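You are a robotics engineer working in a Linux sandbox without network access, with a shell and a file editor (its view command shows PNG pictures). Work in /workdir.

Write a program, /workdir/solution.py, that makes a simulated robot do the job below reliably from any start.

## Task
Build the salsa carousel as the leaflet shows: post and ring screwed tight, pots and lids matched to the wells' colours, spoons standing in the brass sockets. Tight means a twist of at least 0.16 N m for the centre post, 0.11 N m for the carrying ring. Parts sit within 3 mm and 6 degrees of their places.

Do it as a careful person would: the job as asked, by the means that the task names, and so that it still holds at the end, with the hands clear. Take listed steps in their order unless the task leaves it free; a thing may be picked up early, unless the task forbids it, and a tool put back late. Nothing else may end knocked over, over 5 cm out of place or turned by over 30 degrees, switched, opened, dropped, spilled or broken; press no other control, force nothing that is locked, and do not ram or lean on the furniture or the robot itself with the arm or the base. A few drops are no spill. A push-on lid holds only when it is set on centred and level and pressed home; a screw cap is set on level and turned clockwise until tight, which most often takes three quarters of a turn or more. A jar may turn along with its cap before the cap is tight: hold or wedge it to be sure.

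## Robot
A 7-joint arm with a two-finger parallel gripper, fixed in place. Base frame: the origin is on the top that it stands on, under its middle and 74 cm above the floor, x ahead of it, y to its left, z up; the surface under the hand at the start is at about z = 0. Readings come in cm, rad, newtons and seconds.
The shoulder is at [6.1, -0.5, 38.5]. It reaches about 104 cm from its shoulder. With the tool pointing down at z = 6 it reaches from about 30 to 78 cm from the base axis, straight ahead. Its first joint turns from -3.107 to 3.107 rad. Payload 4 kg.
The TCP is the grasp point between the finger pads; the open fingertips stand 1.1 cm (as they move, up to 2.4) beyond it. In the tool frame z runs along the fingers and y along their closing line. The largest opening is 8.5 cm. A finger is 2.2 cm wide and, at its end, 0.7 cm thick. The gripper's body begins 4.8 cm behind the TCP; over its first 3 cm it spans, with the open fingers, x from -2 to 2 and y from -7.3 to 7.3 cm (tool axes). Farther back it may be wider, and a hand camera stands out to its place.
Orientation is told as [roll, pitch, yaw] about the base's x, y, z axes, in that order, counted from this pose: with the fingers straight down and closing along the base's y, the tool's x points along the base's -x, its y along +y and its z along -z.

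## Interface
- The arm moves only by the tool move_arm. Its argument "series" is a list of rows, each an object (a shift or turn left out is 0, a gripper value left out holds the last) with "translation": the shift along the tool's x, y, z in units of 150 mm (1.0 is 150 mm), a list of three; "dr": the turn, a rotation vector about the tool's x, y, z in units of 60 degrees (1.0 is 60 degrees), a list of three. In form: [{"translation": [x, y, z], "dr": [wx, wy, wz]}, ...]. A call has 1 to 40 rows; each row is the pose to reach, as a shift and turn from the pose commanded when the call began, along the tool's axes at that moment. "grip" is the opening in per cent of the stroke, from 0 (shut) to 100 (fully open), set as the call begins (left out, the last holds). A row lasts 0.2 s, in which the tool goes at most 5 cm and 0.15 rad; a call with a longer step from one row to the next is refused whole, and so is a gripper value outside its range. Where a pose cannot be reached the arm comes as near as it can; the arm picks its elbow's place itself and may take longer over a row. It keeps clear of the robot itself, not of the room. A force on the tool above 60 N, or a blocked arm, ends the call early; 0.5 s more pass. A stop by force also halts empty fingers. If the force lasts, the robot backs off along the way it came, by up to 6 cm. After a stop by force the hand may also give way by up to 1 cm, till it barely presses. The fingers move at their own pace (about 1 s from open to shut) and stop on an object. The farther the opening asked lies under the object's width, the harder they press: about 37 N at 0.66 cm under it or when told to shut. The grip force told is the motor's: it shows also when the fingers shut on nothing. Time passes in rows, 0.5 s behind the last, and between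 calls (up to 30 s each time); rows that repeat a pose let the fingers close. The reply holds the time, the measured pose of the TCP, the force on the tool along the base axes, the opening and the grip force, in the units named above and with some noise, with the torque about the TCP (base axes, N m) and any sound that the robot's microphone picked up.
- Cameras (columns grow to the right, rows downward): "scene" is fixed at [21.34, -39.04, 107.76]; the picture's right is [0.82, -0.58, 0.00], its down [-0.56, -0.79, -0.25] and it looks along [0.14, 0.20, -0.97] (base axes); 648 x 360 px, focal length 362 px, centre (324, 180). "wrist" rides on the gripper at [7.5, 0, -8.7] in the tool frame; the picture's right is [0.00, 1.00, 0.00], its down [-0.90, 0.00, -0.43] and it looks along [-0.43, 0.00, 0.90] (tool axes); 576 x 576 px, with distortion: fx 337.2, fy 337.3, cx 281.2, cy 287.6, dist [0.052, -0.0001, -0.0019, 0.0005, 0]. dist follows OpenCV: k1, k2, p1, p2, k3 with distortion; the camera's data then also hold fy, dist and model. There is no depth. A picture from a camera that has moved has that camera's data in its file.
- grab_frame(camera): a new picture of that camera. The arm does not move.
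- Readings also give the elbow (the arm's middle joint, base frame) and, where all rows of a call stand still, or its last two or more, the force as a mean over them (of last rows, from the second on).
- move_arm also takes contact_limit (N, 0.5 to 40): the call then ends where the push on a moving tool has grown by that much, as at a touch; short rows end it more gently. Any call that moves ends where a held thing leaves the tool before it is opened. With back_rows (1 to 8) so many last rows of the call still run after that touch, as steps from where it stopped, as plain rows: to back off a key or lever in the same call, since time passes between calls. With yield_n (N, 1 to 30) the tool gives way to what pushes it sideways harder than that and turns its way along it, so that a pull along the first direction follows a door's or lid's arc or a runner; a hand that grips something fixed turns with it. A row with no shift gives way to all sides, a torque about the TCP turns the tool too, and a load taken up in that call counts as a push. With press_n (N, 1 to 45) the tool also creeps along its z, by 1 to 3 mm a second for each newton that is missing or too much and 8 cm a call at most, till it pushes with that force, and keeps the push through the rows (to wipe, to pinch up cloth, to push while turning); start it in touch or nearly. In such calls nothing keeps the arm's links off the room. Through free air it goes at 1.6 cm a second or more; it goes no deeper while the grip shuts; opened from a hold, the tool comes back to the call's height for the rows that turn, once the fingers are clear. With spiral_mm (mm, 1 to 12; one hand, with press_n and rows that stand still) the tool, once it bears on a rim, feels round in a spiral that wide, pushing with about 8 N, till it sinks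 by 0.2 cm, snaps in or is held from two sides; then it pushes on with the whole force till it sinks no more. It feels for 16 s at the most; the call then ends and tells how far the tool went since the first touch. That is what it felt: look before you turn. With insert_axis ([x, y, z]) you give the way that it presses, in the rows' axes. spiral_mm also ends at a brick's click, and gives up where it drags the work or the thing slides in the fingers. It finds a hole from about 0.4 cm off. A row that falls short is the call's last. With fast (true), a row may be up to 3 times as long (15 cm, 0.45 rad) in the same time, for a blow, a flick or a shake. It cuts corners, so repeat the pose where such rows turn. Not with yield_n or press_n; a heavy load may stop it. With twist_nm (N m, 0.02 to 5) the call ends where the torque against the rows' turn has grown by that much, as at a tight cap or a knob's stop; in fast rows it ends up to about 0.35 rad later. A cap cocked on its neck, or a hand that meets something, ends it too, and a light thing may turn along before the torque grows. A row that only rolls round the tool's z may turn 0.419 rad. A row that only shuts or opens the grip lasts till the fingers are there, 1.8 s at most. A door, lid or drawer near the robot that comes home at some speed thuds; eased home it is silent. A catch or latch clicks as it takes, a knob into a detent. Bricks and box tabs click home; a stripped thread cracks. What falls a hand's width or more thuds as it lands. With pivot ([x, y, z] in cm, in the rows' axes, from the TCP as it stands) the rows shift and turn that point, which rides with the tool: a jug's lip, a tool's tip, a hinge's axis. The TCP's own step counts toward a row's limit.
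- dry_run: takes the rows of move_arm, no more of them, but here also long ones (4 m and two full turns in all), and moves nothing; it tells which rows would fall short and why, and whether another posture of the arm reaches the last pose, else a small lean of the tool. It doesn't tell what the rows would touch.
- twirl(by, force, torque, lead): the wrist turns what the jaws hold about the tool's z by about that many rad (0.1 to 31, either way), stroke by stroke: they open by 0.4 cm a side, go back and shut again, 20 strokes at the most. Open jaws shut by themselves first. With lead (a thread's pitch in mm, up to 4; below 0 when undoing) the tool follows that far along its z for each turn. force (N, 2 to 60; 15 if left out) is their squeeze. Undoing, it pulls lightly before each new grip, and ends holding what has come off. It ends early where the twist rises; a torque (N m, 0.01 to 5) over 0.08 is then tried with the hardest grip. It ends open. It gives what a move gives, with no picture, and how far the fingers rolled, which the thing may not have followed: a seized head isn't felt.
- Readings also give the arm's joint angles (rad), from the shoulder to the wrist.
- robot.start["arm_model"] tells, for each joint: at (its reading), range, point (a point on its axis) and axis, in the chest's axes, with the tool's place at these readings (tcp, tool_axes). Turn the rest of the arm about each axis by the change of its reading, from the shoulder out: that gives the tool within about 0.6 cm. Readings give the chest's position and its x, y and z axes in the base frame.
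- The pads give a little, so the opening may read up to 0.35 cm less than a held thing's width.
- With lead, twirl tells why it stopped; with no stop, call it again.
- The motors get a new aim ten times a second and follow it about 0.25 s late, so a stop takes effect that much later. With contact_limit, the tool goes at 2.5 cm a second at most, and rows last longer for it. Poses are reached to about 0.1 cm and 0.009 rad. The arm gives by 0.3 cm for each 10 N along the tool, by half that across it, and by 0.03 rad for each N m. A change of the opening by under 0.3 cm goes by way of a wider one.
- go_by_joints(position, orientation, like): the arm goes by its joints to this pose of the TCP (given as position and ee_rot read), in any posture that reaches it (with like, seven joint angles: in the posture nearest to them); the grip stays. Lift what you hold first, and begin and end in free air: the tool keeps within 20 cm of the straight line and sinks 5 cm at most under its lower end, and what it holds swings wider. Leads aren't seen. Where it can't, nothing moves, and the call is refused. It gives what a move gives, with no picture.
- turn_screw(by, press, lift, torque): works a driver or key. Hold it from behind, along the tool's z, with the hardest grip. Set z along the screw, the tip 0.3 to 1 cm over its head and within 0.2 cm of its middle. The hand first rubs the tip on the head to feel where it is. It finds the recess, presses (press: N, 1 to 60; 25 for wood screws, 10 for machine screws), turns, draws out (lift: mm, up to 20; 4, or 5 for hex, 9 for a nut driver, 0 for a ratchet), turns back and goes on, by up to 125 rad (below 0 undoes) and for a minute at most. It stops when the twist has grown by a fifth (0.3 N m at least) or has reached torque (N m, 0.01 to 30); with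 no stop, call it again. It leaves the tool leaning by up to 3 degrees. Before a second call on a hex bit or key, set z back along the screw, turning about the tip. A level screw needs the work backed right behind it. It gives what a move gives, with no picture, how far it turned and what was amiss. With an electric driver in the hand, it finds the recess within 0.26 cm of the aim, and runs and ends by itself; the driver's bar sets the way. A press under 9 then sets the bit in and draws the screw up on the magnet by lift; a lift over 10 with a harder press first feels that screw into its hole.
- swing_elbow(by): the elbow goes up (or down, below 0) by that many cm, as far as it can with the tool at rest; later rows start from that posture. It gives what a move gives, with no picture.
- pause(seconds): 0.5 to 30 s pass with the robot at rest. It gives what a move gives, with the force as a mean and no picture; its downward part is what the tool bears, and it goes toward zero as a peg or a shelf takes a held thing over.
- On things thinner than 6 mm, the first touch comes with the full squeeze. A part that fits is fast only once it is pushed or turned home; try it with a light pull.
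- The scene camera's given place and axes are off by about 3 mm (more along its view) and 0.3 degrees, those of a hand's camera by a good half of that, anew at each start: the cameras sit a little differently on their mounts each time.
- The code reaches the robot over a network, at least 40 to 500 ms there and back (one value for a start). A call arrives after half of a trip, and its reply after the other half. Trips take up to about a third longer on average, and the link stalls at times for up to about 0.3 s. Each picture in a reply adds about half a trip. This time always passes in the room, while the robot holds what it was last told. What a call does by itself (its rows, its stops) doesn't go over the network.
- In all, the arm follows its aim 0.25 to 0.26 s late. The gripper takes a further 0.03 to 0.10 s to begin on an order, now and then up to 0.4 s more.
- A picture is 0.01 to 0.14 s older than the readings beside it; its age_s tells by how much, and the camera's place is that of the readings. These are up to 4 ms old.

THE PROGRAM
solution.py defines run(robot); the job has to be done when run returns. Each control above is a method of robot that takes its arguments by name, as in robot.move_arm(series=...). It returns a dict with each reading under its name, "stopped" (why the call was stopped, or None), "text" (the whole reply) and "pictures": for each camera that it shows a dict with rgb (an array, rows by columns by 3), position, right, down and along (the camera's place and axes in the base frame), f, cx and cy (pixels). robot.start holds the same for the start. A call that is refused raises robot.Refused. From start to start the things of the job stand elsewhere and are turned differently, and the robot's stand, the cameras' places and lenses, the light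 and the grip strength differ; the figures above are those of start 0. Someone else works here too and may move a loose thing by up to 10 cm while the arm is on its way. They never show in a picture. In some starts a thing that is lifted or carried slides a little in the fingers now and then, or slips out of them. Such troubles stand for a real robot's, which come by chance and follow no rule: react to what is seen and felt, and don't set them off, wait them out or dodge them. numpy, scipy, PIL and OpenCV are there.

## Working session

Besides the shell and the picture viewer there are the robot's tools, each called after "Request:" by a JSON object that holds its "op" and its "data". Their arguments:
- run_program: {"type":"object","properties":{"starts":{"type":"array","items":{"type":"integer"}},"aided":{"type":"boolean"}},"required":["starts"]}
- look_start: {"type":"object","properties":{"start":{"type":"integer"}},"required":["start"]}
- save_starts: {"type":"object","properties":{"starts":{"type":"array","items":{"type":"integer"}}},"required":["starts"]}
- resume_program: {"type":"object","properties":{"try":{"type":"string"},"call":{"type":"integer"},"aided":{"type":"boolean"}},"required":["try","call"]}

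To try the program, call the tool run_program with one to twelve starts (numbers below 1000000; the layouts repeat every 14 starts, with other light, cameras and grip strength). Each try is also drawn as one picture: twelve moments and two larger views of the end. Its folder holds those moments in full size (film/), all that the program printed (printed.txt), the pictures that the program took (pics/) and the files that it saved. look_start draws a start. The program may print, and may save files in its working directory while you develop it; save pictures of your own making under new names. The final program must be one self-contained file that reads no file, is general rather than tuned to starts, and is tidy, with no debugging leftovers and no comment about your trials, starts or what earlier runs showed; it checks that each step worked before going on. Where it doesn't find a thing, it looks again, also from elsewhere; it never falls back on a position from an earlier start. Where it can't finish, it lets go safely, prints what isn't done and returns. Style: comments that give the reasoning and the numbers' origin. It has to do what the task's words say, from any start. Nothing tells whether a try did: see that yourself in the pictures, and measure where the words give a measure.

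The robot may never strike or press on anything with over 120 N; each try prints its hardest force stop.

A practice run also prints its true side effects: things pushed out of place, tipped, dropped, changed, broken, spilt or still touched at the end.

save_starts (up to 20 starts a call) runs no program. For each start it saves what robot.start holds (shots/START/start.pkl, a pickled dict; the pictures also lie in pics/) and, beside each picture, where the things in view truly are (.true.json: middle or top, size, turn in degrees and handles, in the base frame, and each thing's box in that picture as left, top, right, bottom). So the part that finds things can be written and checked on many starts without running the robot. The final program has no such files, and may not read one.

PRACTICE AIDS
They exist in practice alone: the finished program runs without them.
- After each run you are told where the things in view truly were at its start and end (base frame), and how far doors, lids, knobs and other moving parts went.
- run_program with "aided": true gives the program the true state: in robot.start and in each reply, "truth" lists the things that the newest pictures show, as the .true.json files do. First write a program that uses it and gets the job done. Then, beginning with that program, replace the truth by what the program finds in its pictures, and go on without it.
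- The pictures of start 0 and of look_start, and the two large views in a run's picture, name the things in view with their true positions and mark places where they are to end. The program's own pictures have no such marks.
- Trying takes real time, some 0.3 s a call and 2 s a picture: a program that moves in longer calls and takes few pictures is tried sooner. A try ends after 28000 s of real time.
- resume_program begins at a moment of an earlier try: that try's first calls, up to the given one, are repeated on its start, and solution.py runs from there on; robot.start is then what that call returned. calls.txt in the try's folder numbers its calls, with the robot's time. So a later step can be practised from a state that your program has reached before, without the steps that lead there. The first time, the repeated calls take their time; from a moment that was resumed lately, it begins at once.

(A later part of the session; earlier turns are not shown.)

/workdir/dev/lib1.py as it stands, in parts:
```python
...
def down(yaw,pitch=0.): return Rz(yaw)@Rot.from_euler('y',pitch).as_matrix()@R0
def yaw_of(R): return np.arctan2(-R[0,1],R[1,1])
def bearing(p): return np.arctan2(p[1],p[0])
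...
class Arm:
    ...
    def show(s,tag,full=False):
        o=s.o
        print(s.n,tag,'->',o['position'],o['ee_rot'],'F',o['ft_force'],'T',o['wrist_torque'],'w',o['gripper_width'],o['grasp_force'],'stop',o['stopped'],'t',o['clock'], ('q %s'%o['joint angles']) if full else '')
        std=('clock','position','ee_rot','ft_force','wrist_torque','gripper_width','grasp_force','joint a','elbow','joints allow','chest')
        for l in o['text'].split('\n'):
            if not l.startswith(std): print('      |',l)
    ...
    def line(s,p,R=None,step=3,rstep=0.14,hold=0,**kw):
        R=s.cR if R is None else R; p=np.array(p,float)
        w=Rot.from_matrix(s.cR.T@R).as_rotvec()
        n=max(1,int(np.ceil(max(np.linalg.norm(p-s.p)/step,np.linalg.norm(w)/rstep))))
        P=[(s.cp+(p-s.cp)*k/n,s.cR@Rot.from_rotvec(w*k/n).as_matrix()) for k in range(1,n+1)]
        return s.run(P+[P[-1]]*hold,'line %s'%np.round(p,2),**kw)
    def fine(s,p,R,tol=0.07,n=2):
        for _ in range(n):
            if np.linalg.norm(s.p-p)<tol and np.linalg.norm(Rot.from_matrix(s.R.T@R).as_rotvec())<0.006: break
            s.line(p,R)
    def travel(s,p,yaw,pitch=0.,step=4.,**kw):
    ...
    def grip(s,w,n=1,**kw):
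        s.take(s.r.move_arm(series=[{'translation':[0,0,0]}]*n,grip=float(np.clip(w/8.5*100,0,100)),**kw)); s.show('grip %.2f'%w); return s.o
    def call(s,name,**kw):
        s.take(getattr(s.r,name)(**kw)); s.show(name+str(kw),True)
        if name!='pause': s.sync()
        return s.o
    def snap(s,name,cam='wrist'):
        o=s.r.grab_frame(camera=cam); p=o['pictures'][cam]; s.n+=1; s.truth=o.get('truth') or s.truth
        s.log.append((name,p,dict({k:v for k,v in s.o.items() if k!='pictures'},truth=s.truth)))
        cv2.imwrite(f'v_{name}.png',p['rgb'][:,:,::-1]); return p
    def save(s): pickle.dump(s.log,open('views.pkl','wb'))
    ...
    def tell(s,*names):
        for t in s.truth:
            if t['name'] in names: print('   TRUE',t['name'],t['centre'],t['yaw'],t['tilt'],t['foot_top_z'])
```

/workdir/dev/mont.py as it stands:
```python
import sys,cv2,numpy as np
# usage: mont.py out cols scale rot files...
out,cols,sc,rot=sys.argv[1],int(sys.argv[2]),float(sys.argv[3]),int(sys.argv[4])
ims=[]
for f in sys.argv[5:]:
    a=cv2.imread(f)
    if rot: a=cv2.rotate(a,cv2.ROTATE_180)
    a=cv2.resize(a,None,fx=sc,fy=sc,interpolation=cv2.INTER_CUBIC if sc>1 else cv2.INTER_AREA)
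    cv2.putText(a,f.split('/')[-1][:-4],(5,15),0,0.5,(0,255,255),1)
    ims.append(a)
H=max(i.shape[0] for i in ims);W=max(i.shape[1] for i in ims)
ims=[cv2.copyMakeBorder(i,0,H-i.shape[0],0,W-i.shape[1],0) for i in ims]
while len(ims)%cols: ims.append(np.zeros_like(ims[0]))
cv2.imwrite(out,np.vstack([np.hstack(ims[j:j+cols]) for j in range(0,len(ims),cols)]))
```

```bash
cd /workdir; cut -c1-220 runs/006_start0/printed.txt | head -62 | grep -v "mean force"; cd runs/006_start0; python3 ../../dev/mont.py ../../dev/m1.png 4 0.75 1 v_b_shut.png v_b_over.png v_b_down.png v_b_done.png v_t_pre.png v_t_held.png v_t_over.png v_t_done.png v_p_pre.png v_p_held.png v_p_over.png v_p_down.png
```

```text
1 travel [42.1 13.6 18. ] 0.79{'grip': 75} -> [41.85, 13.56, 17.87] [0.0, 0.005, 0.784] F [0.8, -0.1, 0.0] T [0.01, 0.02, -0.01] w 6.46 0.0 stop None t 2.6 q [0.703, 0.552, 0.476, 2.042, -0.407, 0.646, -2.314]
2 line [42.1 13.6  8. ] -> [42.08, 13.62, 7.99] [0.002, 0.002, 0.781] F [0.1, -0.5, 0.1] T [-0.02, 0.02, 0.01] w 6.46 0.0 stop None t 4.1 
4 line [42.1  13.6   2.35]{'contact_limit': 8} -> [42.2, 13.58, 2.34] [0.004, 0.002, 0.781] F [-0.1, -0.6, -1.2] T [-0.01, 0.0, -0.03] w 6.46 0.1 stop None t 7.2 
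5 line [42.1  13.6   2.35] -> [42.18, 13.58, 2.35] [-0.005, 0.0, 0.792] F [0.3, -0.7, 0.5] T [0.0, 0.0, -0.01] w 6.46 0.0 stop None t 8.1 
6 line [42.1  13.6   2.35] -> [42.19, 13.58, 2.35] [-0.005, 0.0, 0.791] F [-0.4, -0.2, 0.4] T [-0.01, -0.04, 0.01] w 6.46 0.1 stop None t 9.0 
8 grip 0.00 -> [42.16, 13.61, 2.36] [-0.002, 0.002, 0.784] F [0.4, -0.3, -0.4] T [0.01, -0.03, 0.04] w 4.68 35.6 stop None t 11.3 
10 line [42.1 13.6 14. ] -> [42.0, 13.58, 14.15] [0.0, -0.003, 0.784] F [0.4, 0.1, -1.2] T [-0.04, 0.03, 0.0] w 4.68 36.2 stop None t 13.2 
12 travel [36.  -5.9 14. ] 2.98 -> [36.07, -5.82, 13.84] [-0.004, -0.002, 2.976] F [-0.6, 0.5, -1.6] T [-0.03, 0.02, -0.02] w 4.68 36.1 stop None t 17.2 q [-0.374, 0.546, -0.23, 2.302, 0.368, 0.326, -0.34]
13 line [36.  -5.9 11.5] -> [35.92, -5.92, 11.41] [-0.004, -0.002, 2.976] F [0.2, -0.1, -1.8] T [0.0, -0.01, 0.02] w 4.68 35.6 stop None t 18.1 
14 line [36.  -5.9 11.5] -> [36.07, -5.89, 11.49] [-0.004, 0.0, 2.976] F [-0.8, -0.3, -2.4] T [0.0, -0.02, -0.04] w 4.68 35.9 stop None t 18.9 
16 line [36.  -5.9  2.5]{'contact_limit': 6} -> [35.99, -5.96, 4.17] [0.0, 0.007, 2.985] F [-0.3, 0.3, -1.3] T [-0.05, 0.02, 0.0] w 4.65 34.5 stop stopped in row 9: the force on the tool changed by as much as was asked; 
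      | stopped in row 9: the force on the tool changed by as much as was asked; the commanded pose now lies on the row's line, as far along as the tool got
   TRUE carousel foot [36.0, -5.9, 3.9] -35.0 0 [0.0, 7.8]
   TRUE bearing ring [36.0, -6.0, 2.4] -174.0 0 [1.9, 2.9]
18 grip 6.50 -> [36.06, -5.88, 4.22] [0.0, 0.007, 2.985] F [-0.7, 0.7, -0.8] T [0.03, -0.01, 0.01] w 6.48 0.2 stop None t 24.7 
19 line [36.  -5.9 16. ] -> [36.17, -5.75, 15.98] [0.001, -0.007, 2.976] F [-0.2, -0.8, -1.1] T [-0.03, -0.03, -0.03] w 6.48 0.1 stop None t 26.2 
   TRUE carousel foot [36.0, -5.9, 3.9] -35.0 0 [0.0, 7.8]
   TRUE bearing ring [36.1, -5.9, 2.3] -174.0 0 [1.8, 2.8]
21 travel [24. 18. 16.] 3.79 -> [24.14, 18.04, 16.02] [0.002, -0.003, -2.498] F [-0.2, 0.2, 0.2] T [-0.02, 0.02, -0.01] w 6.48 0.0 stop None t 28.7 q [0.515, 0.438, -0.337, 2.433, 0.454, 0.328, -0.611]
22 line [24. 18. 10.] -> [24.16, 17.9, 9.8] [-0.004, -0.007, -2.499] F [-0.1, -0.2, -0.1] T [0.04, 0.01, 0.0] w 6.48 0.1 stop None t 30.0 
23 line [24. 18. 10.] -> [24.05, 17.97, 9.94] [-0.002, -0.005, -2.499] F [1.0, 0.0, 0.5] T [-0.01, 0.03, 0.02] w 6.48 0.0 stop None t 30.8 
25 line [24.  18.   4.2]{'contact_limit': 8} -> [24.04, 17.82, 4.16] [0.002, 0.002, -2.5] F [-0.4, 0.0, 0.3] T [0.05, -0.02, 0.01] w 6.48 0.1 stop None t 34.0 
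26 line [24.  18.   4.2] -> [24.04, 17.93, 4.27] [0.003, 0.003, -2.5] F [-0.4, -0.3, 0.4] T [0.03, -0.03, -0.03] w 6.48 0.1 stop None t 34.9 
27 line [24.  18.   4.2] -> [24.01, 17.96, 4.16] [0.003, 0.003, -2.5] F [-0.1, -0.1, 0.0] T [-0.01, 0.05, -0.01] w 6.48 0.1 stop None t 35.8 
29 grip 0.00 -> [24.08, 18.06, 4.16] [-0.003, 0.0, -2.501] F [-0.8, 0.5, 1.8] T [-0.06, -0.09, 0.0] w 3.53 36.2 stop None t 37.5 
30 pause{'seconds': 0.5} -> [24.08, 18.06, 4.16] [-0.003, 0.0, -2.501] F [-0.6, 0.7, 1.6] T [-0.22, -0.16, -0.14] w 3.53 36.7 stop None t 38.6 q [0.909, 0.866, 0.178, 2.491, 0.597, -0.248, -0.735]
31 line [24.  18.   5.2] -> [24.05, 18.01, 5.2] [-0.004, 0.0, -2.499] F [-0.1, -0.1, -2.3] T [0.0, 0.01, 0.0] w 3.48 36.7 stop None t 39.5 
32 pause{'seconds': 1} -> [24.06, 18.01, 5.2] [-0.004, 0.0, -2.499] F [1.1, 0.3, -3.4] T [-0.05, 0.02, -0.01] w 3.48 37.0 stop None t 41.1 q [0.892, 0.824, 0.157, 2.494, 0.606, -0.208, -0.74]
   TRUE turntable [24.0, 17.9, 2.9] -39.0 0 [1.0, 4.9]
34 line [24. 18. 17.] -> [23.91, 18.15, 17.07] [-0.004, 0.0, -2.499] F [-0.3, -0.1, -4.3] T [-0.03, -0.04, -0.02] w 3.48 37.2 stop None t 42.8 
   TRUE turntable [23.8, 18.1, 14.8] -39.0 0 [12.9, 16.7]
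36 travel [36.  -5.9 17. ] 2.98 -> [36.0, -5.97, 17.21] [0.0, -0.002, 2.977] F [-0.7, -0.8, -2.9] T [-0.03, -0.03, 0.0] w 3.48 36.6 stop None t 45.4 q [-0.442, 0.456, -0.314, 2.272, 0.318, 0.454, -0.291]
37 line [36.  -5.9 13. ] -> [35.97, -5.89, 13.1] [0.0, -0.002, 2.981] F [-0.3, 0.2, -2.7] T [-0.01, 0.02, 0.02] w 3.48 36.9 stop None t 46.5 
38 line [36.  -5.9 13. ] -> [36.13, -5.9, 13.09] [0.0, 0.0, 2.979] F [0.6, -0.6, -2.3] T [0.02, 0.02, -0.01] w 3.48 36.5 stop None t 47.4 
   TRUE turntable [36.0, -5.8, 10.8] -85.0 0 [8.9, 12.8]
40 line [36.  -5.9  5. ]{'contact_limit': 6} -> [36.09, -5.89, 6.96] [0.0, -0.002, 2.981] F [0.0, -0.2, -2.2] T [0.01, -0.04, -0.02] w 3.48 37.3 stop stopped in row 8: the force on the tool changed by as much as was aske
      | stopped in row 8: the force on the tool changed by as much as was asked; the commanded pose now lies on the row's line, as far along as the tool got
   TRUE carousel foot [36.0, -5.9, 3.9] -35.0 0 [0.0, 7.8]
   TRUE bearing ring [36.1, -5.9, 2.3] -174.0 0 [1.8, 2.8]
   TRUE turntable [36.0, -5.9, 4.7] -85.0 0 [2.8, 6.6]
42 grip 5.50 -> [36.11, -5.8, 6.95] [0.0, -0.002, 2.981] F [-0.7, 0.1, -0.3] T [-0.01, -0.01, -0.02] w 5.56 0.1 stop None t 52.4 
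43 line [36.  -5.9 18. ] -> [35.88, -5.83, 17.99] [0.002, 0.0, 2.981] F [0.8, -1.1, 0.9] T [-0.05, -0.01, -0.02] w 5.56 0.0 stop None t 53.9 
   TRUE carousel foot [36.0, -5.9, 3.9] -35.0 0 [0.0, 7.8]
   TRUE bearing ring [36.1, -5.9, 2.3] -174.0 0 [1.8, 2.8]
   TRUE turntable [36.0, -5.9, 4.7] -85.0 0 [2.8, 6.6]
45 travel [45.9  6.9 20. ] 0.79 -> [45.99, 7.03, 20.11] [-0.002, -0.003, 0.778] F [-1.2, -0.6, -0.2] T [0.02, 0.0, 0.02] w 5.56 0.0 stop None t 58.1 q [0.393, 0.515, 0.309, 1.951, -0.234, 0.705, -2.307]
46 line [45.9  6.9 14. ] -> [45.79, 6.91, 14.07] [0.0, 0.0, 0.789] F [-0.4, -0.9, 0.4] T [-0.01, -0.01, -0.04] w 5.56 0.0 stop None t 59.3 
47 line [45.9  6.9 14. ] -> [45.82, 6.91, 14.12] [-0.002, -0.002, 0.789] F [0.2, -0.3, 0.5] T [0.03, 0.02, 0.0] w 5.56 0.1 stop None t 60.2 
49 line [45.9  6.9  7.2]{'contact_limit': 8} -> [45.89, 6.71, 7.02] [0.0, -0.002, 0.789] F [0.1, -0.5, -0.3] T [-0.03, -0.01, 0.01] w 5.56 0.0 stop None t 63.9 
50 line [45.9  6.9  7.2] -> [45.92, 6.83, 7.17] [0.0, -0.002, 0.78] F [0.3, -0.2, 0.5] T [-0.01, 0.01, 0.01] w 5.56 0.0 stop None t 64.7 
51 line [45.9  6.9  7.2] -> [45.92, 6.83, 7.17] [0.0, -0.002, 0.78] F [-0.6, 0.2, 0.4] T [0.02, 0.0, -0.05] w 5.56 0.1 stop None t 65.5 
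53 grip 0.00 -> [45.96, 6.87, 7.17] [0.0, 0.0, 0.782] F [-0.7, -0.2, 1.0] T [-0.02, 0.0, 0.01] w 2.78 37.2 stop None t 67.3 
54 line [45.9  6.9 18. ] -> [45.89, 6.98, 17.97] [-0.001, 0.0, 0.783] F [-0.6, 0.1, -0.8] T [-0.02, 0.03, 0.0] w 2.78 37.0 stop None t 68.7 
   TRUE centre post [45.9, 7.0, 15.5] 49.0 0 [10.8, 20.3]
56 travel [36.  -5.9 18. ] 5.52 -> [40.64, -1.28, 18.03] [0.0, 0.0, -2.717] F [-0.2, -1.4, -0.8] T [0.02, -0.01, -0.02] w 2.78 36.8 stop None t 73.7 q [-0.414, 0.525, -0.503, 2.136, 0.454, 0.585, 0.007]
```

View /workdir/dev/m1.png

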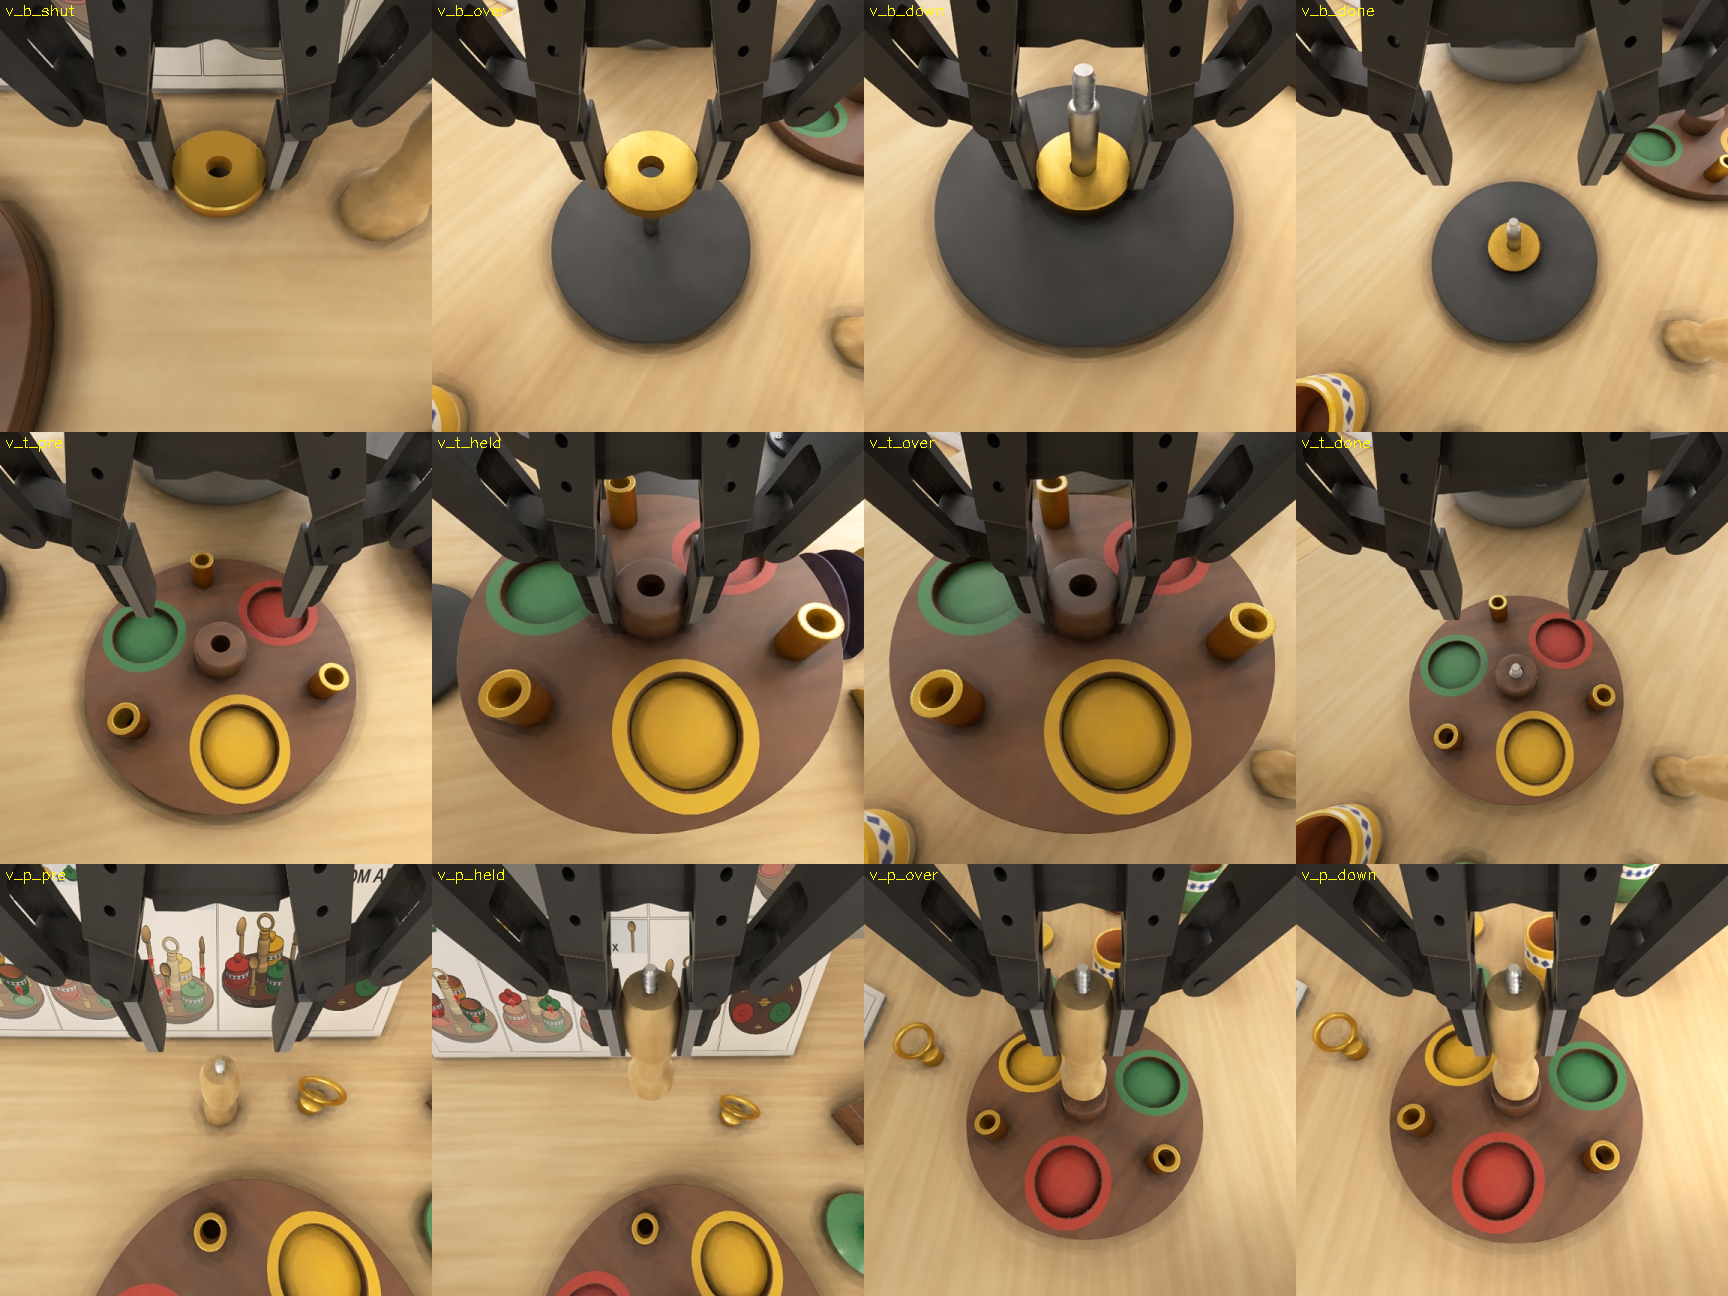

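```bash
cd /workdir; cat dev/lib1.py > solution.py; cat >> solution.py <<'E'
def run(robot):
    a=Arm(robot)
    try: main(a)
    finally: a.save()
def main(a):
    def at(c,z): return np.array([c[0],c[1],z])
    F=np.array([36,-5.9]); 
    # slow manual screwing, watching torque and height
    y=yaw_of(a.R)
    for k in range(14):
        y-=0.4
        o=a.line(at(F,a.cp[2]),down(y),rstep=0.1,hold=2,press_n=5,twist_nm=0.12)
        a.tell('centre post','turntable','carousel foot')
        if o['stopped']: break
    a.call('pause',seconds=1); a.snap('p_tight'); a.tell('centre post','turntable','carousel foot')
    a.call('twirl',by=3,force=15,torque=0.22,lead=1.25); a.snap('p_tight2'); a.tell('centre post','turntable','carousel foot')
E
```

```text
(no output)
```

Request:
{"op": "resume_program", "data": {"try": "006_start0", "call": 60, "aided": true}}

```text
start 0: the program ran to its end; ended at 128 s after 18 calls; force stops 0; side effects: none; picture: runs/007_start0/film.png
truly, at the start (base frame, cm): carousel foot middle [36.0, -5.9, 3.9], turned -35.0 degrees; bearing ring middle [42.1, 13.6, 0.5], turned 63.0 degrees; turntable middle [24.0, 18.0, 1.9], turned -42.0 degrees; salsa pot middle [39.2, -31.3, 2.6], turned 49.0 degrees; pot lid middle [56.7, -33.5, 1.7], turned 63.0 degrees; salsa spoon middle [61.5, -8.2, 6.0], turned -19.0 degrees; salsa pot middle [49.7, -40.5, 2.6], turned 15.0 degrees; pot lid middle [51.9, -12.6, 1.7], turned 27.0 degrees; salsa spoon middle [67.1, -10.2, 6.0], turned -19.0 degrees; salsa pot middle [46.3, -21.2, 2.6], turned 41.0 degrees; pot lid middle [59.9, -18.5, 1.7], turned 50.0 degrees; salsa spoon middle [72.8, -12.1, 6.0], turned -19.0 degrees; centre post middle [45.9, 6.9, 4.8], turned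 49.0 degrees; carrying ring middle [52.4, 1.5, 2.7], turned -74.0 degrees; spoon block middle [67.1, -10.2, 1.5], turned -19.0 degrees; salsa carousel leaflet middle [55.4, 22.5, 13.3], turned -45.0 degrees
truly, at the end (base frame, cm): turntable middle [36.0, -5.9, 4.7], turned -85.0 degrees; salsa pot middle [39.2, -31.3, 2.6], turned 49.0 degrees; pot lid middle [56.7, -33.5, 1.7], turned 63.0 degrees; salsa spoon middle [61.5, -8.2, 6.0], turned -19.0 degrees; salsa pot middle [49.7, -40.5, 2.6], turned 15.0 degrees; pot lid middle [51.9, -12.6, 1.7], turned 27.0 degrees; salsa spoon middle [67.1, -10.2, 6.0], turned -19.0 degrees; salsa pot middle [46.3, -21.2, 2.6], turned 41.0 degrees; pot lid middle [59.9, -18.5, 1.7], turned 50.0 degrees; salsa spoon middle [72.8, -12.1, 6.0], turned -19.0 degrees; centre post middle [36.0, -5.9, 11.6], turned -171.0 degrees; carrying ring middle [52.4, 1.5, 2.7], turned -74.0 degrees; spoon block middle [67.1, -10.2, 1.5], turned -19.0 degrees; salsa carousel leaflet middle [55.4, 22.5, 13.3], turned -45.0 degrees
re post [36.0, -5.9, 11.7] 92.0 0 [6.9, 16.4]
11 line [36.   -5.9  14.11]{'press_n': 5, 'twist_nm': 0.12} -> [36.04, -5.87, 14.1] [0.0, -0.002, 1.126] F [2.4, 4.3, 2.6] T [0.21, -0.14, -0.01] w 2.82 37.0 stop None t 103.2 
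      | mean force: [2.78, 4.32, 4.06]
   TRUE carousel foot [36.0, -5.9, 3.9] -35.0 0 [0.0, 7.8]
   TRUE turntable [36.0, -5.9, 4.7] -85.0 0 [2.8, 6.6]
   TRUE centre post [36.0, -5.9, 11.7] 69.0 0 [6.9, 16.4]
12 line [36.  -5.9 14.1]{'press_n': 5, 'twist_nm': 0.12} -> [36.05, -5.88, 14.09] [0.002, -0.002, 0.725] F [3.6, 2.9, 6.1] T [0.03, -0.22, 0.01] w 2.82 36.7 stop None t 105.1 
      | mean force: [3.07, 3.29, 4.26]
   TRUE carousel foot [36.0, -5.9, 3.9] -35.0 0 [0.0, 7.8]
   TRUE turntable [36.0, -5.9, 4.7] -85.0 0 [2.8, 6.6]
   TRUE centre post [36.0, -5.9, 11.7] 46.0 0 [6.9, 16.4]
13 line [36.   -5.9  14.09]{'press_n': 5, 'twist_nm': 0.12} -> [36.05, -5.89, 14.08] [0.002, -0.002, 0.324] F [5.4, 5.4, 5.3] T [0.19, -0.04, 0.01] w 2.82 36.9 stop None t 107.0 
      | mean force: [5.23, 5.24, 4.96]
   TRUE carousel foot [36.0, -5.9, 3.9] -35.0 0 [0.0, 7.8]
   TRUE turntable [36.0, -5.9, 4.7] -85.0 0 [2.8, 6.6]
   TRUE centre post [36.0, -5.9, 11.7] 23.0 0 [6.9, 16.4]
14 line [36.   -5.9  14.08]{'press_n': 5, 'twist_nm': 0.12} -> [36.04, -5.92, 14.07] [0.002, -0.002, -0.07] F [5.1, 3.9, 4.8] T [0.18, -0.03, 0.01] w 2.82 36.3 stop None t 108.9 
      | mean force: [4.73, 4.12, 4.33]
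   TRUE carousel foot [36.0, -5.9, 3.9] -35.0 0 [0.0, 7.8]
   TRUE turntable [36.0, -5.9, 4.7] -85.0 0 [2.8, 6.6]
   TRUE centre post [36.0, -5.9, 11.7] 1.0 0 [6.9, 16.4]
15 pause{'seconds': 1} -> [36.04, -5.92, 14.07] [0.002, -0.002, -0.07] F [4.7, 4.0, 5.7] T [0.17, -0.06, -0.01] w 2.82 36.4 stop None t 110.5 q [0.255, 0.579, 0.616, 2.327, -0.815, 0.452, -2.171]
      | mean force: [4.98, 4.24, 4.56]
   TRUE carousel foot [36.0, -5.9, 3.9] -35.0 0 [0.0, 7.8]
   TRUE turntable [36.0, -5.9, 4.7] -85.0 0 [2.8, 6.6]
   TRUE centre post [36.0, -5.9, 11.7] 1.0 0 [6.9, 16.4]
17 twirl{'by': 3, 'force': 15, 'torque': 0.22, 'lead': 1.25} -> [35.96, -5.84, 14.06] [0.005, 0.002, -0.979] F [0.3, 0.7, 0.3] T [0.04, -0.02, 0.0] w 4.11 0.0 stop None t 127.8 q [0.466, 0.689, 0.944, 2.337, -1.054, 0.641, -2.817]
      | mean force: [-0.2, 0.16, -0.14]
      | fingers rolled: 3.002
      | strokes: 2
   TRUE carousel foot [36.0, -5.9, 3.9] -35.0 0 [0.0, 7.8]
   TRUE turntable [36.0, -5.9, 4.7] -85.0 0 [2.8, 6.6]
   TRUE centre post [36.0, -5.9, 11.6] -171.0 0 [6.8, 16.3]
```

```bash
cd /workdir; tail -3 runs/007_start0/calls.txt; grep -E "^[0-9]+ line|centre post" runs/007_start0/printed.txt | cut -c1-170 | head -12; cat dev/lib1.py > solution.py; cat >> solution.py <<'E'
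def run(robot):
    a=Arm(robot)
    try: main(a)
    finally: a.save()
def main(a):
    def at(c,z): return np.array([c[0],c[1],z])
    F=np.array([36,-5.9]); C=np.array([52.4,1.5])
    a.call('twirl',by=9,force=15,torque=0.22,lead=1.5); a.snap('p_tight2'); a.tell('centre post','turntable','carousel foot')
    a.line(at(F,24),grip=70); a.snap('p_done')
    yc=np.radians(-74+180)
    a.travel(at(C,24),yc,grip=50); a.line(at(C,10),down(yc)); a.snap('c_pre'); a.tell('carrying ring')
    a.line(at(C,4.2),down(yc),contact_limit=6); a.fine(at(C,4.2),down(yc)); a.snap('c_open')
    a.grip(0); a.snap('c_shut'); a.tell('carrying ring'); a.line(at(C,24),down(yc)); a.snap('c_held'); a.tell('carrying ring')
    yp=bearing(F)+2*np.pi-0.8
    a.travel(at(F,24),yp); a.line(at(F,21.2),down(yp)); a.fine(at(F,21.2),down(yp)); a.snap('c_over'); a.tell('carrying ring')
    a.line(at(F,18.5),down(yp),step=0.3,contact_limit=4); a.snap('c_down'); a.tell('carrying ring','centre post')
    a.call('twirl',by=6,force=15,torque=0.15,lead=1.0); a.snap('c_tight'); a.tell('centre post','carrying ring','turntable','carousel foot')
E
```

```text
76 110.6 s grab_frame
77 127.8 s twirl
78 127.9 s grab_frame
1 line [36.   -5.9  14.18]{'press_n': 5, 'twist_nm': 0.12} -> [36.03, -5.92, 14.18] [0.0, 0.0, -1.159] F [2.0, -0.7, 1.5] T [0.02, 0.05, 0.02] w 2.82 36.9 stop None t 83.
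   TRUE centre post [36.0, -5.9, 11.8] -62.0 0 [7.0, 16.5]
2 line [36.   -5.9  14.18]{'press_n': 5, 'twist_nm': 0.12} -> [36.02, -5.92, 14.17] [0.0, -0.001, -1.56] F [1.3, -2.0, 6.3] T [0.03, 0.04, -0.03] w 2.82 36.8 stop None t 
   TRUE centre post [36.0, -5.9, 11.7] -85.0 0 [7.0, 16.5]
3 line [36.   -5.9  14.17]{'press_n': 5, 'twist_nm': 0.12} -> [36.0, -5.92, 14.16] [0.0, 0.0, -1.96] F [1.6, -2.1, 3.8] T [0.04, 0.06, 0.01] w 2.82 36.9 stop None t 87.5 
   TRUE centre post [36.0, -5.9, 11.7] -108.0 0 [7.0, 16.5]
4 line [36.   -5.9  14.16]{'press_n': 5, 'twist_nm': 0.12} -> [36.0, -5.91, 14.14] [0.0, 0.002, -2.351] F [1.5, -2.7, 3.4] T [0.03, 0.06, 0.06] w 2.82 36.9 stop None t 89
   TRUE centre post [36.0, -5.9, 11.7] -130.0 0 [7.0, 16.5]
5 line [36.   -5.9  14.14]{'press_n': 5, 'twist_nm': 0.12} -> [35.99, -5.9, 14.14] [0.0, 0.002, -2.76] F [1.0, -0.8, 5.8] T [0.04, 0.05, 0.02] w 2.82 36.4 stop None t 91.
   TRUE centre post [36.0, -5.9, 11.7] -154.0 0 [7.0, 16.5]
6 line [36.   -5.9  14.14]{'press_n': 5, 'twist_nm': 0.12} -> [35.98, -5.89, 14.13] [0.0, 0.004, 3.129] F [2.0, -2.2, 3.6] T [0.03, 0.06, 0.02] w 2.82 37.2 stop None t 93
   TRUE centre post [36.0, -5.9, 11.7] -176.0 0 [7.0, 16.5]
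```

Request:
{"op": "resume_program", "data": {"try": "007_start0", "call": 77, "aided": true}}

```text
start 0: the program ran to its end; ended at 230 s after 24 calls; force stops 0; side effects: none; picture: runs/008_start0/film.png
truly, at the start (base frame, cm): carousel foot middle [36.0, -5.9, 3.9], turned -35.0 degrees; bearing ring middle [42.1, 13.6, 0.5], turned 63.0 degrees; turntable middle [24.0, 18.0, 1.9], turned -42.0 degrees; salsa pot middle [39.2, -31.3, 2.6], turned 49.0 degrees; pot lid middle [56.7, -33.5, 1.7], turned 63.0 degrees; salsa spoon middle [61.5, -8.2, 6.0], turned -19.0 degrees; salsa pot middle [49.7, -40.5, 2.6], turned 15.0 degrees; pot lid middle [51.9, -12.6, 1.7], turned 27.0 degrees; salsa spoon middle [67.1, -10.2, 6.0], turned -19.0 degrees; salsa pot middle [46.3, -21.2, 2.6], turned 41.0 degrees; pot lid middle [59.9, -18.5, 1.7], turned 50.0 degrees; salsa spoon middle [72.8, -12.1, 6.0], turned -19.0 degrees; centre post middle [45.9, 6.9, 4.8], turned 49.0 degrees; carrying ring middle [52.4, 1.5, 2.7], turned -74.0 degrees; spoon block middle [67.1, -10.2, 1.5], turned -19.0 degrees; salsa carousel leaflet middle [55.4, 22.5, 13.3], turned -45.0 degrees
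truly, at the end (base frame, cm): turntable middle [36.0, -5.9, 4.7], turned -85.0 degrees; salsa pot middle [39.2, -31.3, 2.6], turned 49.0 degrees; pot lid middle [56.7, -33.5, 1.7], turned 63.0 degrees; salsa spoon middle [61.5, -8.2, 6.0], turned -19.0 degrees; salsa pot middle [49.7, -40.5, 2.6], turned 15.0 degrees; pot lid middle [51.9, -12.6, 1.7], turned 27.0 degrees; salsa spoon middle [67.1, -10.2, 6.0], turned -19.0 degrees; salsa pot middle [46.3, -21.2, 2.6], turned 41.0 degrees; pot lid middle [59.9, -18.5, 1.7], turned 50.0 degrees; salsa spoon middle [72.8, -12.1, 6.0], turned -19.0 degrees; centre post middle [36.0, -5.9, 11.4], turned 38.0 degrees; carrying ring middle [36.0, -5.9, 18.2], turned -39.0 degrees; salsa carousel leaflet middle [55.4, 22.5, 13.3], turned -45.0 degrees; spoon block middle [67.1, -10.2, 1.5], turned -19.0 degrees
.3, -0.5] T [0.01, 0.02, 0.01] w 4.24 0.0 stop None t 184.5 
11 grip 0.00 -> [52.42, 1.53, 4.18] [0.003, -0.002, 1.848] F [-0.8, -0.5, 0.5] T [-0.01, -0.03, -0.01] w 0.57 35.8 stop None t 186.4 
      | mean force: [0.13, 0.06, -0.08]
   TRUE carrying ring [52.4, 1.5, 2.7] -74.0 0 [0.0, 5.4]
13 line [52.4  1.5 24. ] -> [52.33, 1.36, 23.99] [-0.002, -0.002, 1.849] F [-0.1, 0.4, -1.3] T [-0.03, 0.01, 0.02] w 0.57 35.9 stop None t 189.6 
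   TRUE carrying ring [52.4, 1.4, 22.5] -74.0 0 [19.8, 25.2]
15 travel [36.  -5.9 24. ] 5.32 -> [39.24, -4.94, 24.0] [0.0, 0.0, -1.655] F [-0.7, -0.3, -0.7] T [-0.01, 0.03, -0.03] w 0.57 35.8 stop None t 194.5 q [-0.354, 0.325, -0.253, 2.103, 0.119, 0.726, 1.513]
16 travel [36.  -5.9 24. ] 5.32 -> [35.98, -5.89, 23.86] [0.003, -0.002, -0.964] F [0.7, -0.2, -0.4] T [0.0, 0.04, 0.01] w 0.57 35.7 stop None t 196.2 q [-0.522, 0.284, -0.391, 2.192, 0.168, 0.689, 2.194]
17 line [36.  -5.9 21.2] -> [36.01, -5.82, 21.05] [0.002, -0.002, -0.965] F [-0.2, -0.1, -1.4] T [-0.04, -0.04, -0.03] w 0.57 35.3 stop None t 197.2 
18 line [36.  -5.9 21.2] -> [35.95, -5.87, 21.26] [0.003, -0.002, -0.965] F [0.7, -0.5, -0.7] T [-0.02, 0.0, -0.01] w 0.57 35.9 stop None t 198.0 
19 line [36.  -5.9 21.2] -> [36.02, -5.92, 21.23] [0.002, -0.002, -0.965] F [-0.9, 0.0, -0.9] T [0.02, -0.02, -0.01] w 0.57 35.2 stop None t 198.9 
   TRUE carrying ring [36.1, -5.8, 19.7] 125.0 0 [17.0, 22.4]
21 line [36.  -5.9 18.5]{'contact_limit': 4} -> [36.04, -5.91, 19.77] [0.0, 0.002, -0.958] F [-0.1, -0.8, 0.6] T [-0.02, -0.04, 0.04] w 0.57 36.0 stop stopped in row 7: the force on the tool changed by as much as was asked; the commanded pose now lies on the row's line, as far along as the tool got t 201.1 
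      | stopped in row 7: the force on the tool changed by as much as was asked; the commanded pose now lies on the row's line, as far along as the tool got
   TRUE centre post [36.0, -5.9, 11.4] 34.0 0 [6.7, 16.2]
   TRUE carrying ring [36.0, -5.9, 18.3] 125.0 0 [15.6, 21.0]
23 twirl{'by': 6, 'force': 15, 'torque': 0.15, 'lead': 1.0} -> [35.99, -5.93, 19.67] [-0.007, -0.003, 2.461] F [-0.1, -0.4, 0.0] T [-0.02, -0.01, 0.01] w 1.29 0.1 stop None t 229.5 q [0.087, 0.37, 0.374, 2.269, -0.272, 0.543, -0.183]
      | mean force: [-0.26, -0.1, -0.03]
      | fingers rolled: 6.004
      | strokes: 3
   TRUE turntable [36.0, -5.9, 4.7] -85.0 0 [2.8, 6.6]
   TRUE centre post [36.0, -5.9, 11.4] 38.0 0 [6.7, 16.2]
   TRUE carrying ring [36.0, -5.9, 18.2] -39.0 0 [15.5, 20.9]
```

```bash
cd /workdir; head -14 runs/008_start0/printed.txt | cut -c1-260; cd runs/008_start0; python3 ../../dev/mont.py ../../dev/m1.png 4 0.75 1 v_p_done.png v_c_pre.png v_c_held.png v_c_tight.png
```

```text
1 twirl{'by': 9, 'force': 15, 'torque': 0.22, 'lead': 1.5} -> [36.01, -5.89, 13.9] [0.003, -0.002, -0.56] F [-0.4, 0.3, 0.3] T [0.0, 0.02, 0.03] w 4.12 0.0 stop None t 172.4 q [0.443, 0.679, 0.906, 2.337, -1.042, 0.613, -2.416]
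      | mean force: [0.02, 0.02, -0.04]
      | fingers rolled: 9.006
      | strokes: 4
   TRUE turntable [36.0, -5.9, 4.7] -85.0 0 [2.8, 6.6]
   TRUE centre post [36.0, -5.9, 11.4] 34.0 0 [6.7, 16.2]
3 line [36.  -5.9 24. ]{'grip': 70} -> [35.82, -5.97, 23.96] [0.005, -0.004, -0.56] F [1.1, 0.1, -0.2] T [0.02, 0.03, -0.02] w 5.93 0.0 stop None t 174.2 
5 travel [52.4  1.5 24. ] 1.85{'grip': 50} -> [52.52, 1.47, 24.08] [0.003, -0.002, 1.847] F [-0.1, -1.1, 0.1] T [-0.03, 0.02, 0.01] w 4.24 0.0 stop None t 178.7 q [0.339, 0.572, 0.469, 1.7, -0.309, 0.946, -1.044]
6 line [52.4  1.5 10. ] -> [52.5, 1.7, 9.96] [0.005, -0.002, 1.848] F [0.7, -0.1, 0.7] T [-0.02, 0.03, 0.0] w 4.24 0.1 stop None t 180.4 
   TRUE carrying ring [52.4, 1.5, 2.7] -74.0 0 [0.0, 5.4]
8 line [52.4  1.5  4.2]{'contact_limit': 6} -> [52.38, 1.65, 4.16] [0.004, -0.002, 1.847] F [0.3, -0.1, 0.7] T [-0.01, -0.02, 0.01] w 4.24 0.1 stop None t 183.7 
9 line [52.4  1.5  4.2] -> [52.43, 1.52, 4.2] [0.003, -0.002, 1.848] F [-0.7, 0.3, -0.5] T [0.01, 0.02, 0.01] w 4.24 0.0 stop None t 184.5 
11 grip 0.00 -> [52.42, 1.53, 4.18] [0.003, -0.002, 1.848] F [-0.8, -0.5, 0.5] T [-0.01, -0.03, -0.01] w 0.57 35.8 stop None t 186.4 
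      | mean force: [0.13, 0.06, -0.08]
```

View /workdir/dev/m1.png

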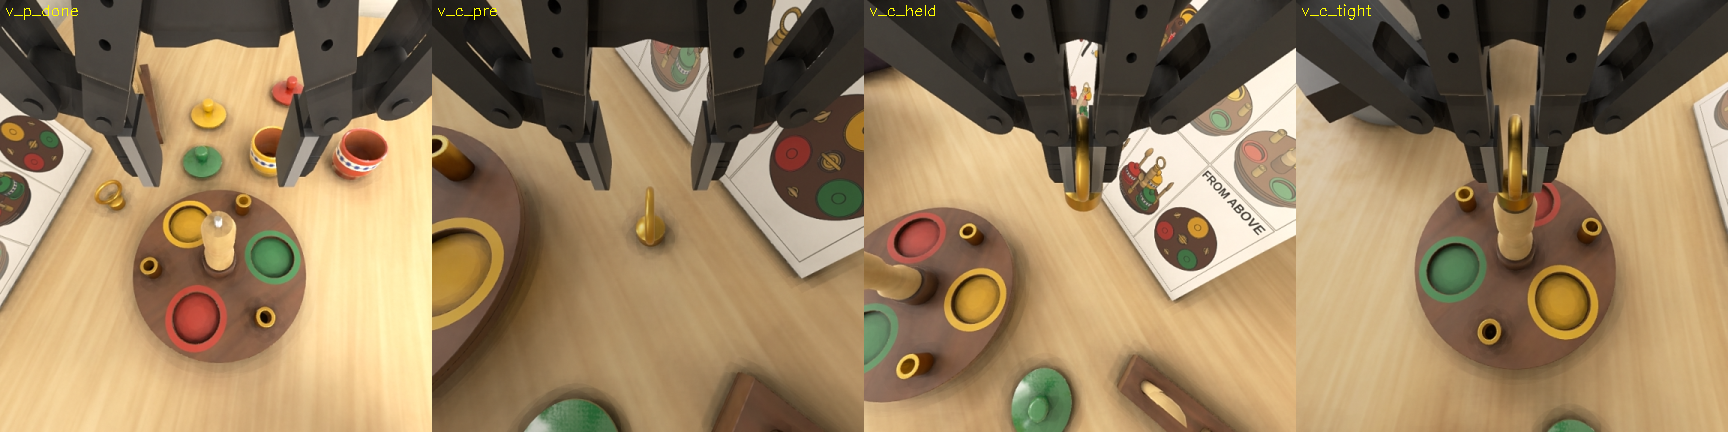

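```bash
cd /workdir; cat dev/lib1.py > solution.py; cat >> solution.py <<'E'
def run(robot):
    a=Arm(robot)
    try: main(a)
    finally: a.save()
def at(c,z): return np.array([c[0],c[1],z])
def yaws(a): return [(t['name'][:8],t['yaw'],t['foot_top_z'][0]) for t in a.truth if t['name'] in ('centre post','carrying ring','turntable','carousel foot')]
def spin(a,F,by,step,hold=0,**kw):
    n=int(np.ceil(abs(by)/step)); P=[(at(F,a.cp[2]),down(yaw_of(a.cR)-by*k/n)) for k in range(1,n+1)]
    return a.run(P+[P[-1]]*hold,'spin %.2f'%by,True,**kw)
def main(a):
    F=np.array([36,-5.9])
    a.travel(at(F,a.p[2]),bearing(F)+2*np.pi-0.6)
    a.grip(0); print(yaws(a))
    for k in range(3):
        o=spin(a,F,5.,0.13,press_n=5,twist_nm=0.08); print(yaws(a))
        if o['stopped']: break
        a.grip(4.2); spin(a,F,-5,0.4); a.grip(0)
    for k in range(12):
        a.call('pause',seconds=0.5)
        o=spin(a,F,0.04,0.04,hold=2); print(yaws(a))
        if abs(o['wrist_torque'][2])>0.4: break
E
sed -i "s/        std=('clock'/        std=('stopped in','mean force','clock'/; s/'stop',o\['stopped'\]/'stop',(o['stopped'] or '')[:90]/" solution.py dev/lib1.py
```

```text
(no output)
```

Request:
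{"op": "resume_program", "data": {"try": "008_start0", "call": 78, "aided": true}}

```text
start 0: the program ran to its end; ended at 233 s after 33 calls; force stops 0; side effects: salsa post is still touched; picture: runs/009_start0/film.png
truly, at the start (base frame, cm): carousel foot middle [36.0, -5.9, 3.9], turned -35.0 degrees; bearing ring middle [42.1, 13.6, 0.5], turned 63.0 degrees; turntable middle [24.0, 18.0, 1.9], turned -42.0 degrees; salsa pot middle [39.2, -31.3, 2.6], turned 49.0 degrees; pot lid middle [56.7, -33.5, 1.7], turned 63.0 degrees; salsa spoon middle [61.5, -8.2, 6.0], turned -19.0 degrees; salsa pot middle [49.7, -40.5, 2.6], turned 15.0 degrees; pot lid middle [51.9, -12.6, 1.7], turned 27.0 degrees; salsa spoon middle [67.1, -10.2, 6.0], turned -19.0 degrees; salsa pot middle [46.3, -21.2, 2.6], turned 41.0 degrees; pot lid middle [59.9, -18.5, 1.7], turned 50.0 degrees; salsa spoon middle [72.8, -12.1, 6.0], turned -19.0 degrees; centre post middle [45.9, 6.9, 4.8], turned 49.0 degrees; carrying ring middle [52.4, 1.5, 2.7], turned -74.0 degrees; spoon block middle [67.1, -10.2, 1.5], turned -19.0 degrees; salsa carousel leaflet middle [55.4, 22.5, 13.3], turned -45.0 degrees
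truly, at the end (base frame, cm): turntable middle [36.0, -5.9, 4.7], turned -85.0 degrees; salsa pot middle [39.2, -31.3, 2.6], turned 49.0 degrees; pot lid middle [56.7, -33.5, 1.7], turned 63.0 degrees; salsa spoon middle [61.5, -8.2, 6.0], turned -19.0 degrees; salsa pot middle [49.7, -40.5, 2.6], turned 15.0 degrees; pot lid middle [51.9, -12.6, 1.7], turned 27.0 degrees; salsa spoon middle [67.1, -10.2, 6.0], turned -19.0 degrees; salsa pot middle [46.3, -21.2, 2.6], turned 41.0 degrees; pot lid middle [59.9, -18.5, 1.7], turned 50.0 degrees; salsa spoon middle [72.8, -12.1, 6.0], turned -19.0 degrees; centre post middle [36.0, -5.9, 11.3], turned -39.0 degrees; carrying ring middle [52.4, 1.5, 2.7], turned -74.0 degrees; spoon block middle [67.1, -10.2, 1.5], turned -19.0 degrees; salsa carousel leaflet middle [55.4, 22.5, 13.3], turned -45.0 degrees
.04 -> [36.02, -5.88, 13.54] [0.002, 0.002, 3.079] F [1.2, -2.2, 0.4] T [0.01, 0.05, 0.29] w 2.79 36.4 stop  t 221.3 q [-0.361, 0.553, -0.216, 2.309, 0.387, 0.309, -0.258]
[('turntabl', -85.0, 2.8), ('centre p', -33.0, 6.5), ('carrying', -74.0, 0.0)]
24 pause{'seconds': 0.5} -> [36.02, -5.88, 13.54] [0.002, 0.004, 3.079] F [2.4, -2.4, -0.1] T [0.04, 0.0, 0.31] w 2.79 37.4 stop  t 222.4 q [-0.361, 0.553, -0.216, 2.309, 0.387, 0.309, -0.258]
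25 spin 0.04 -> [36.02, -5.89, 13.54] [0.002, 0.003, 3.044] F [3.0, -1.0, 0.6] T [-0.01, 0.06, 0.31] w 2.79 36.9 stop  t 223.7 q [-0.354, 0.552, -0.208, 2.309, 0.374, 0.305, -0.279]
[('turntabl', -85.0, 2.8), ('centre p', -35.0, 6.5), ('carrying', -74.0, 0.0)]
26 pause{'seconds': 0.5} -> [36.02, -5.89, 13.53] [0.002, 0.003, 3.042] F [2.6, -0.4, -0.3] T [0.01, 0.04, 0.25] w 2.79 36.8 stop  t 224.8 q [-0.354, 0.552, -0.208, 2.309, 0.374, 0.305, -0.279]
27 spin 0.04 -> [36.02, -5.89, 13.53] [0.0, 0.0, 3.004] F [3.0, -0.1, 0.5] T [-0.07, -0.08, 0.28] w 2.79 36.5 stop  t 226.1 q [-0.353, 0.553, -0.204, 2.306, 0.356, 0.311, -0.298]
[('turntabl', -85.0, 2.8), ('centre p', -37.0, 6.5), ('carrying', -74.0, 0.0)]
28 pause{'seconds': 0.5} -> [36.02, -5.89, 13.53] [0.0, 0.0, 3.002] F [1.9, -2.3, -0.1] T [-0.02, -0.01, 0.3] w 2.79 36.4 stop  t 227.2 q [-0.351, 0.553, -0.202, 2.307, 0.354, 0.309, -0.302]
29 spin 0.04 -> [36.01, -5.89, 13.53] [0.0, 0.001, 2.963] F [2.7, 0.5, 0.5] T [-0.01, 0.07, 0.27] w 2.79 36.9 stop  t 228.5 q [-0.344, 0.552, -0.192, 2.307, 0.34, 0.305, -0.325]
[('turntabl', -85.0, 2.8), ('centre p', -39.0, 6.5), ('carrying', -74.0, 0.0)]
30 pause{'seconds': 0.5} -> [36.01, -5.89, 13.53] [0.0, 0.002, 2.962] F [2.7, -0.8, -0.9] T [0.0, 0.02, 0.23] w 2.79 36.5 stop  t 229.6 q [-0.344, 0.552, -0.192, 2.309, 0.339, 0.305, -0.325]
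31 spin 0.04 -> [35.96, -5.87, 13.54] [0.0, 0.003, 2.92] F [1.6, -2.2, 0.2] T [0.03, -0.03, 0.3] w 2.79 36.8 stop  t 230.9 q [-0.335, 0.55, -0.182, 2.313, 0.323, 0.298, -0.351]
[('turntabl', -85.0, 2.8), ('centre p', -39.0, 6.5), ('carrying', -74.0, 0.0)]
32 pause{'seconds': 0.5} -> [35.96, -5.87, 13.54] [0.0, 0.004, 2.918] F [1.4, -1.9, -0.5] T [-0.01, -0.06, 0.27] w 2.74 36.9 stop  t 232.0 q [-0.335, 0.55, -0.182, 2.313, 0.323, 0.298, -0.351]
33 spin 0.04 -> [35.93, -5.87, 13.53] [0.0, 0.002, 2.878] F [1.4, 1.8, 0.0] T [0.08, -0.01, 0.2] w 2.74 36.5 stop  t 233.3 q [-0.328, 0.548, -0.171, 2.311, 0.305, 0.3, -0.375]
[('turntabl', -85.0, 2.8), ('centre p', -39.0, 6.5), ('carrying', -74.0, 0.0)]
```

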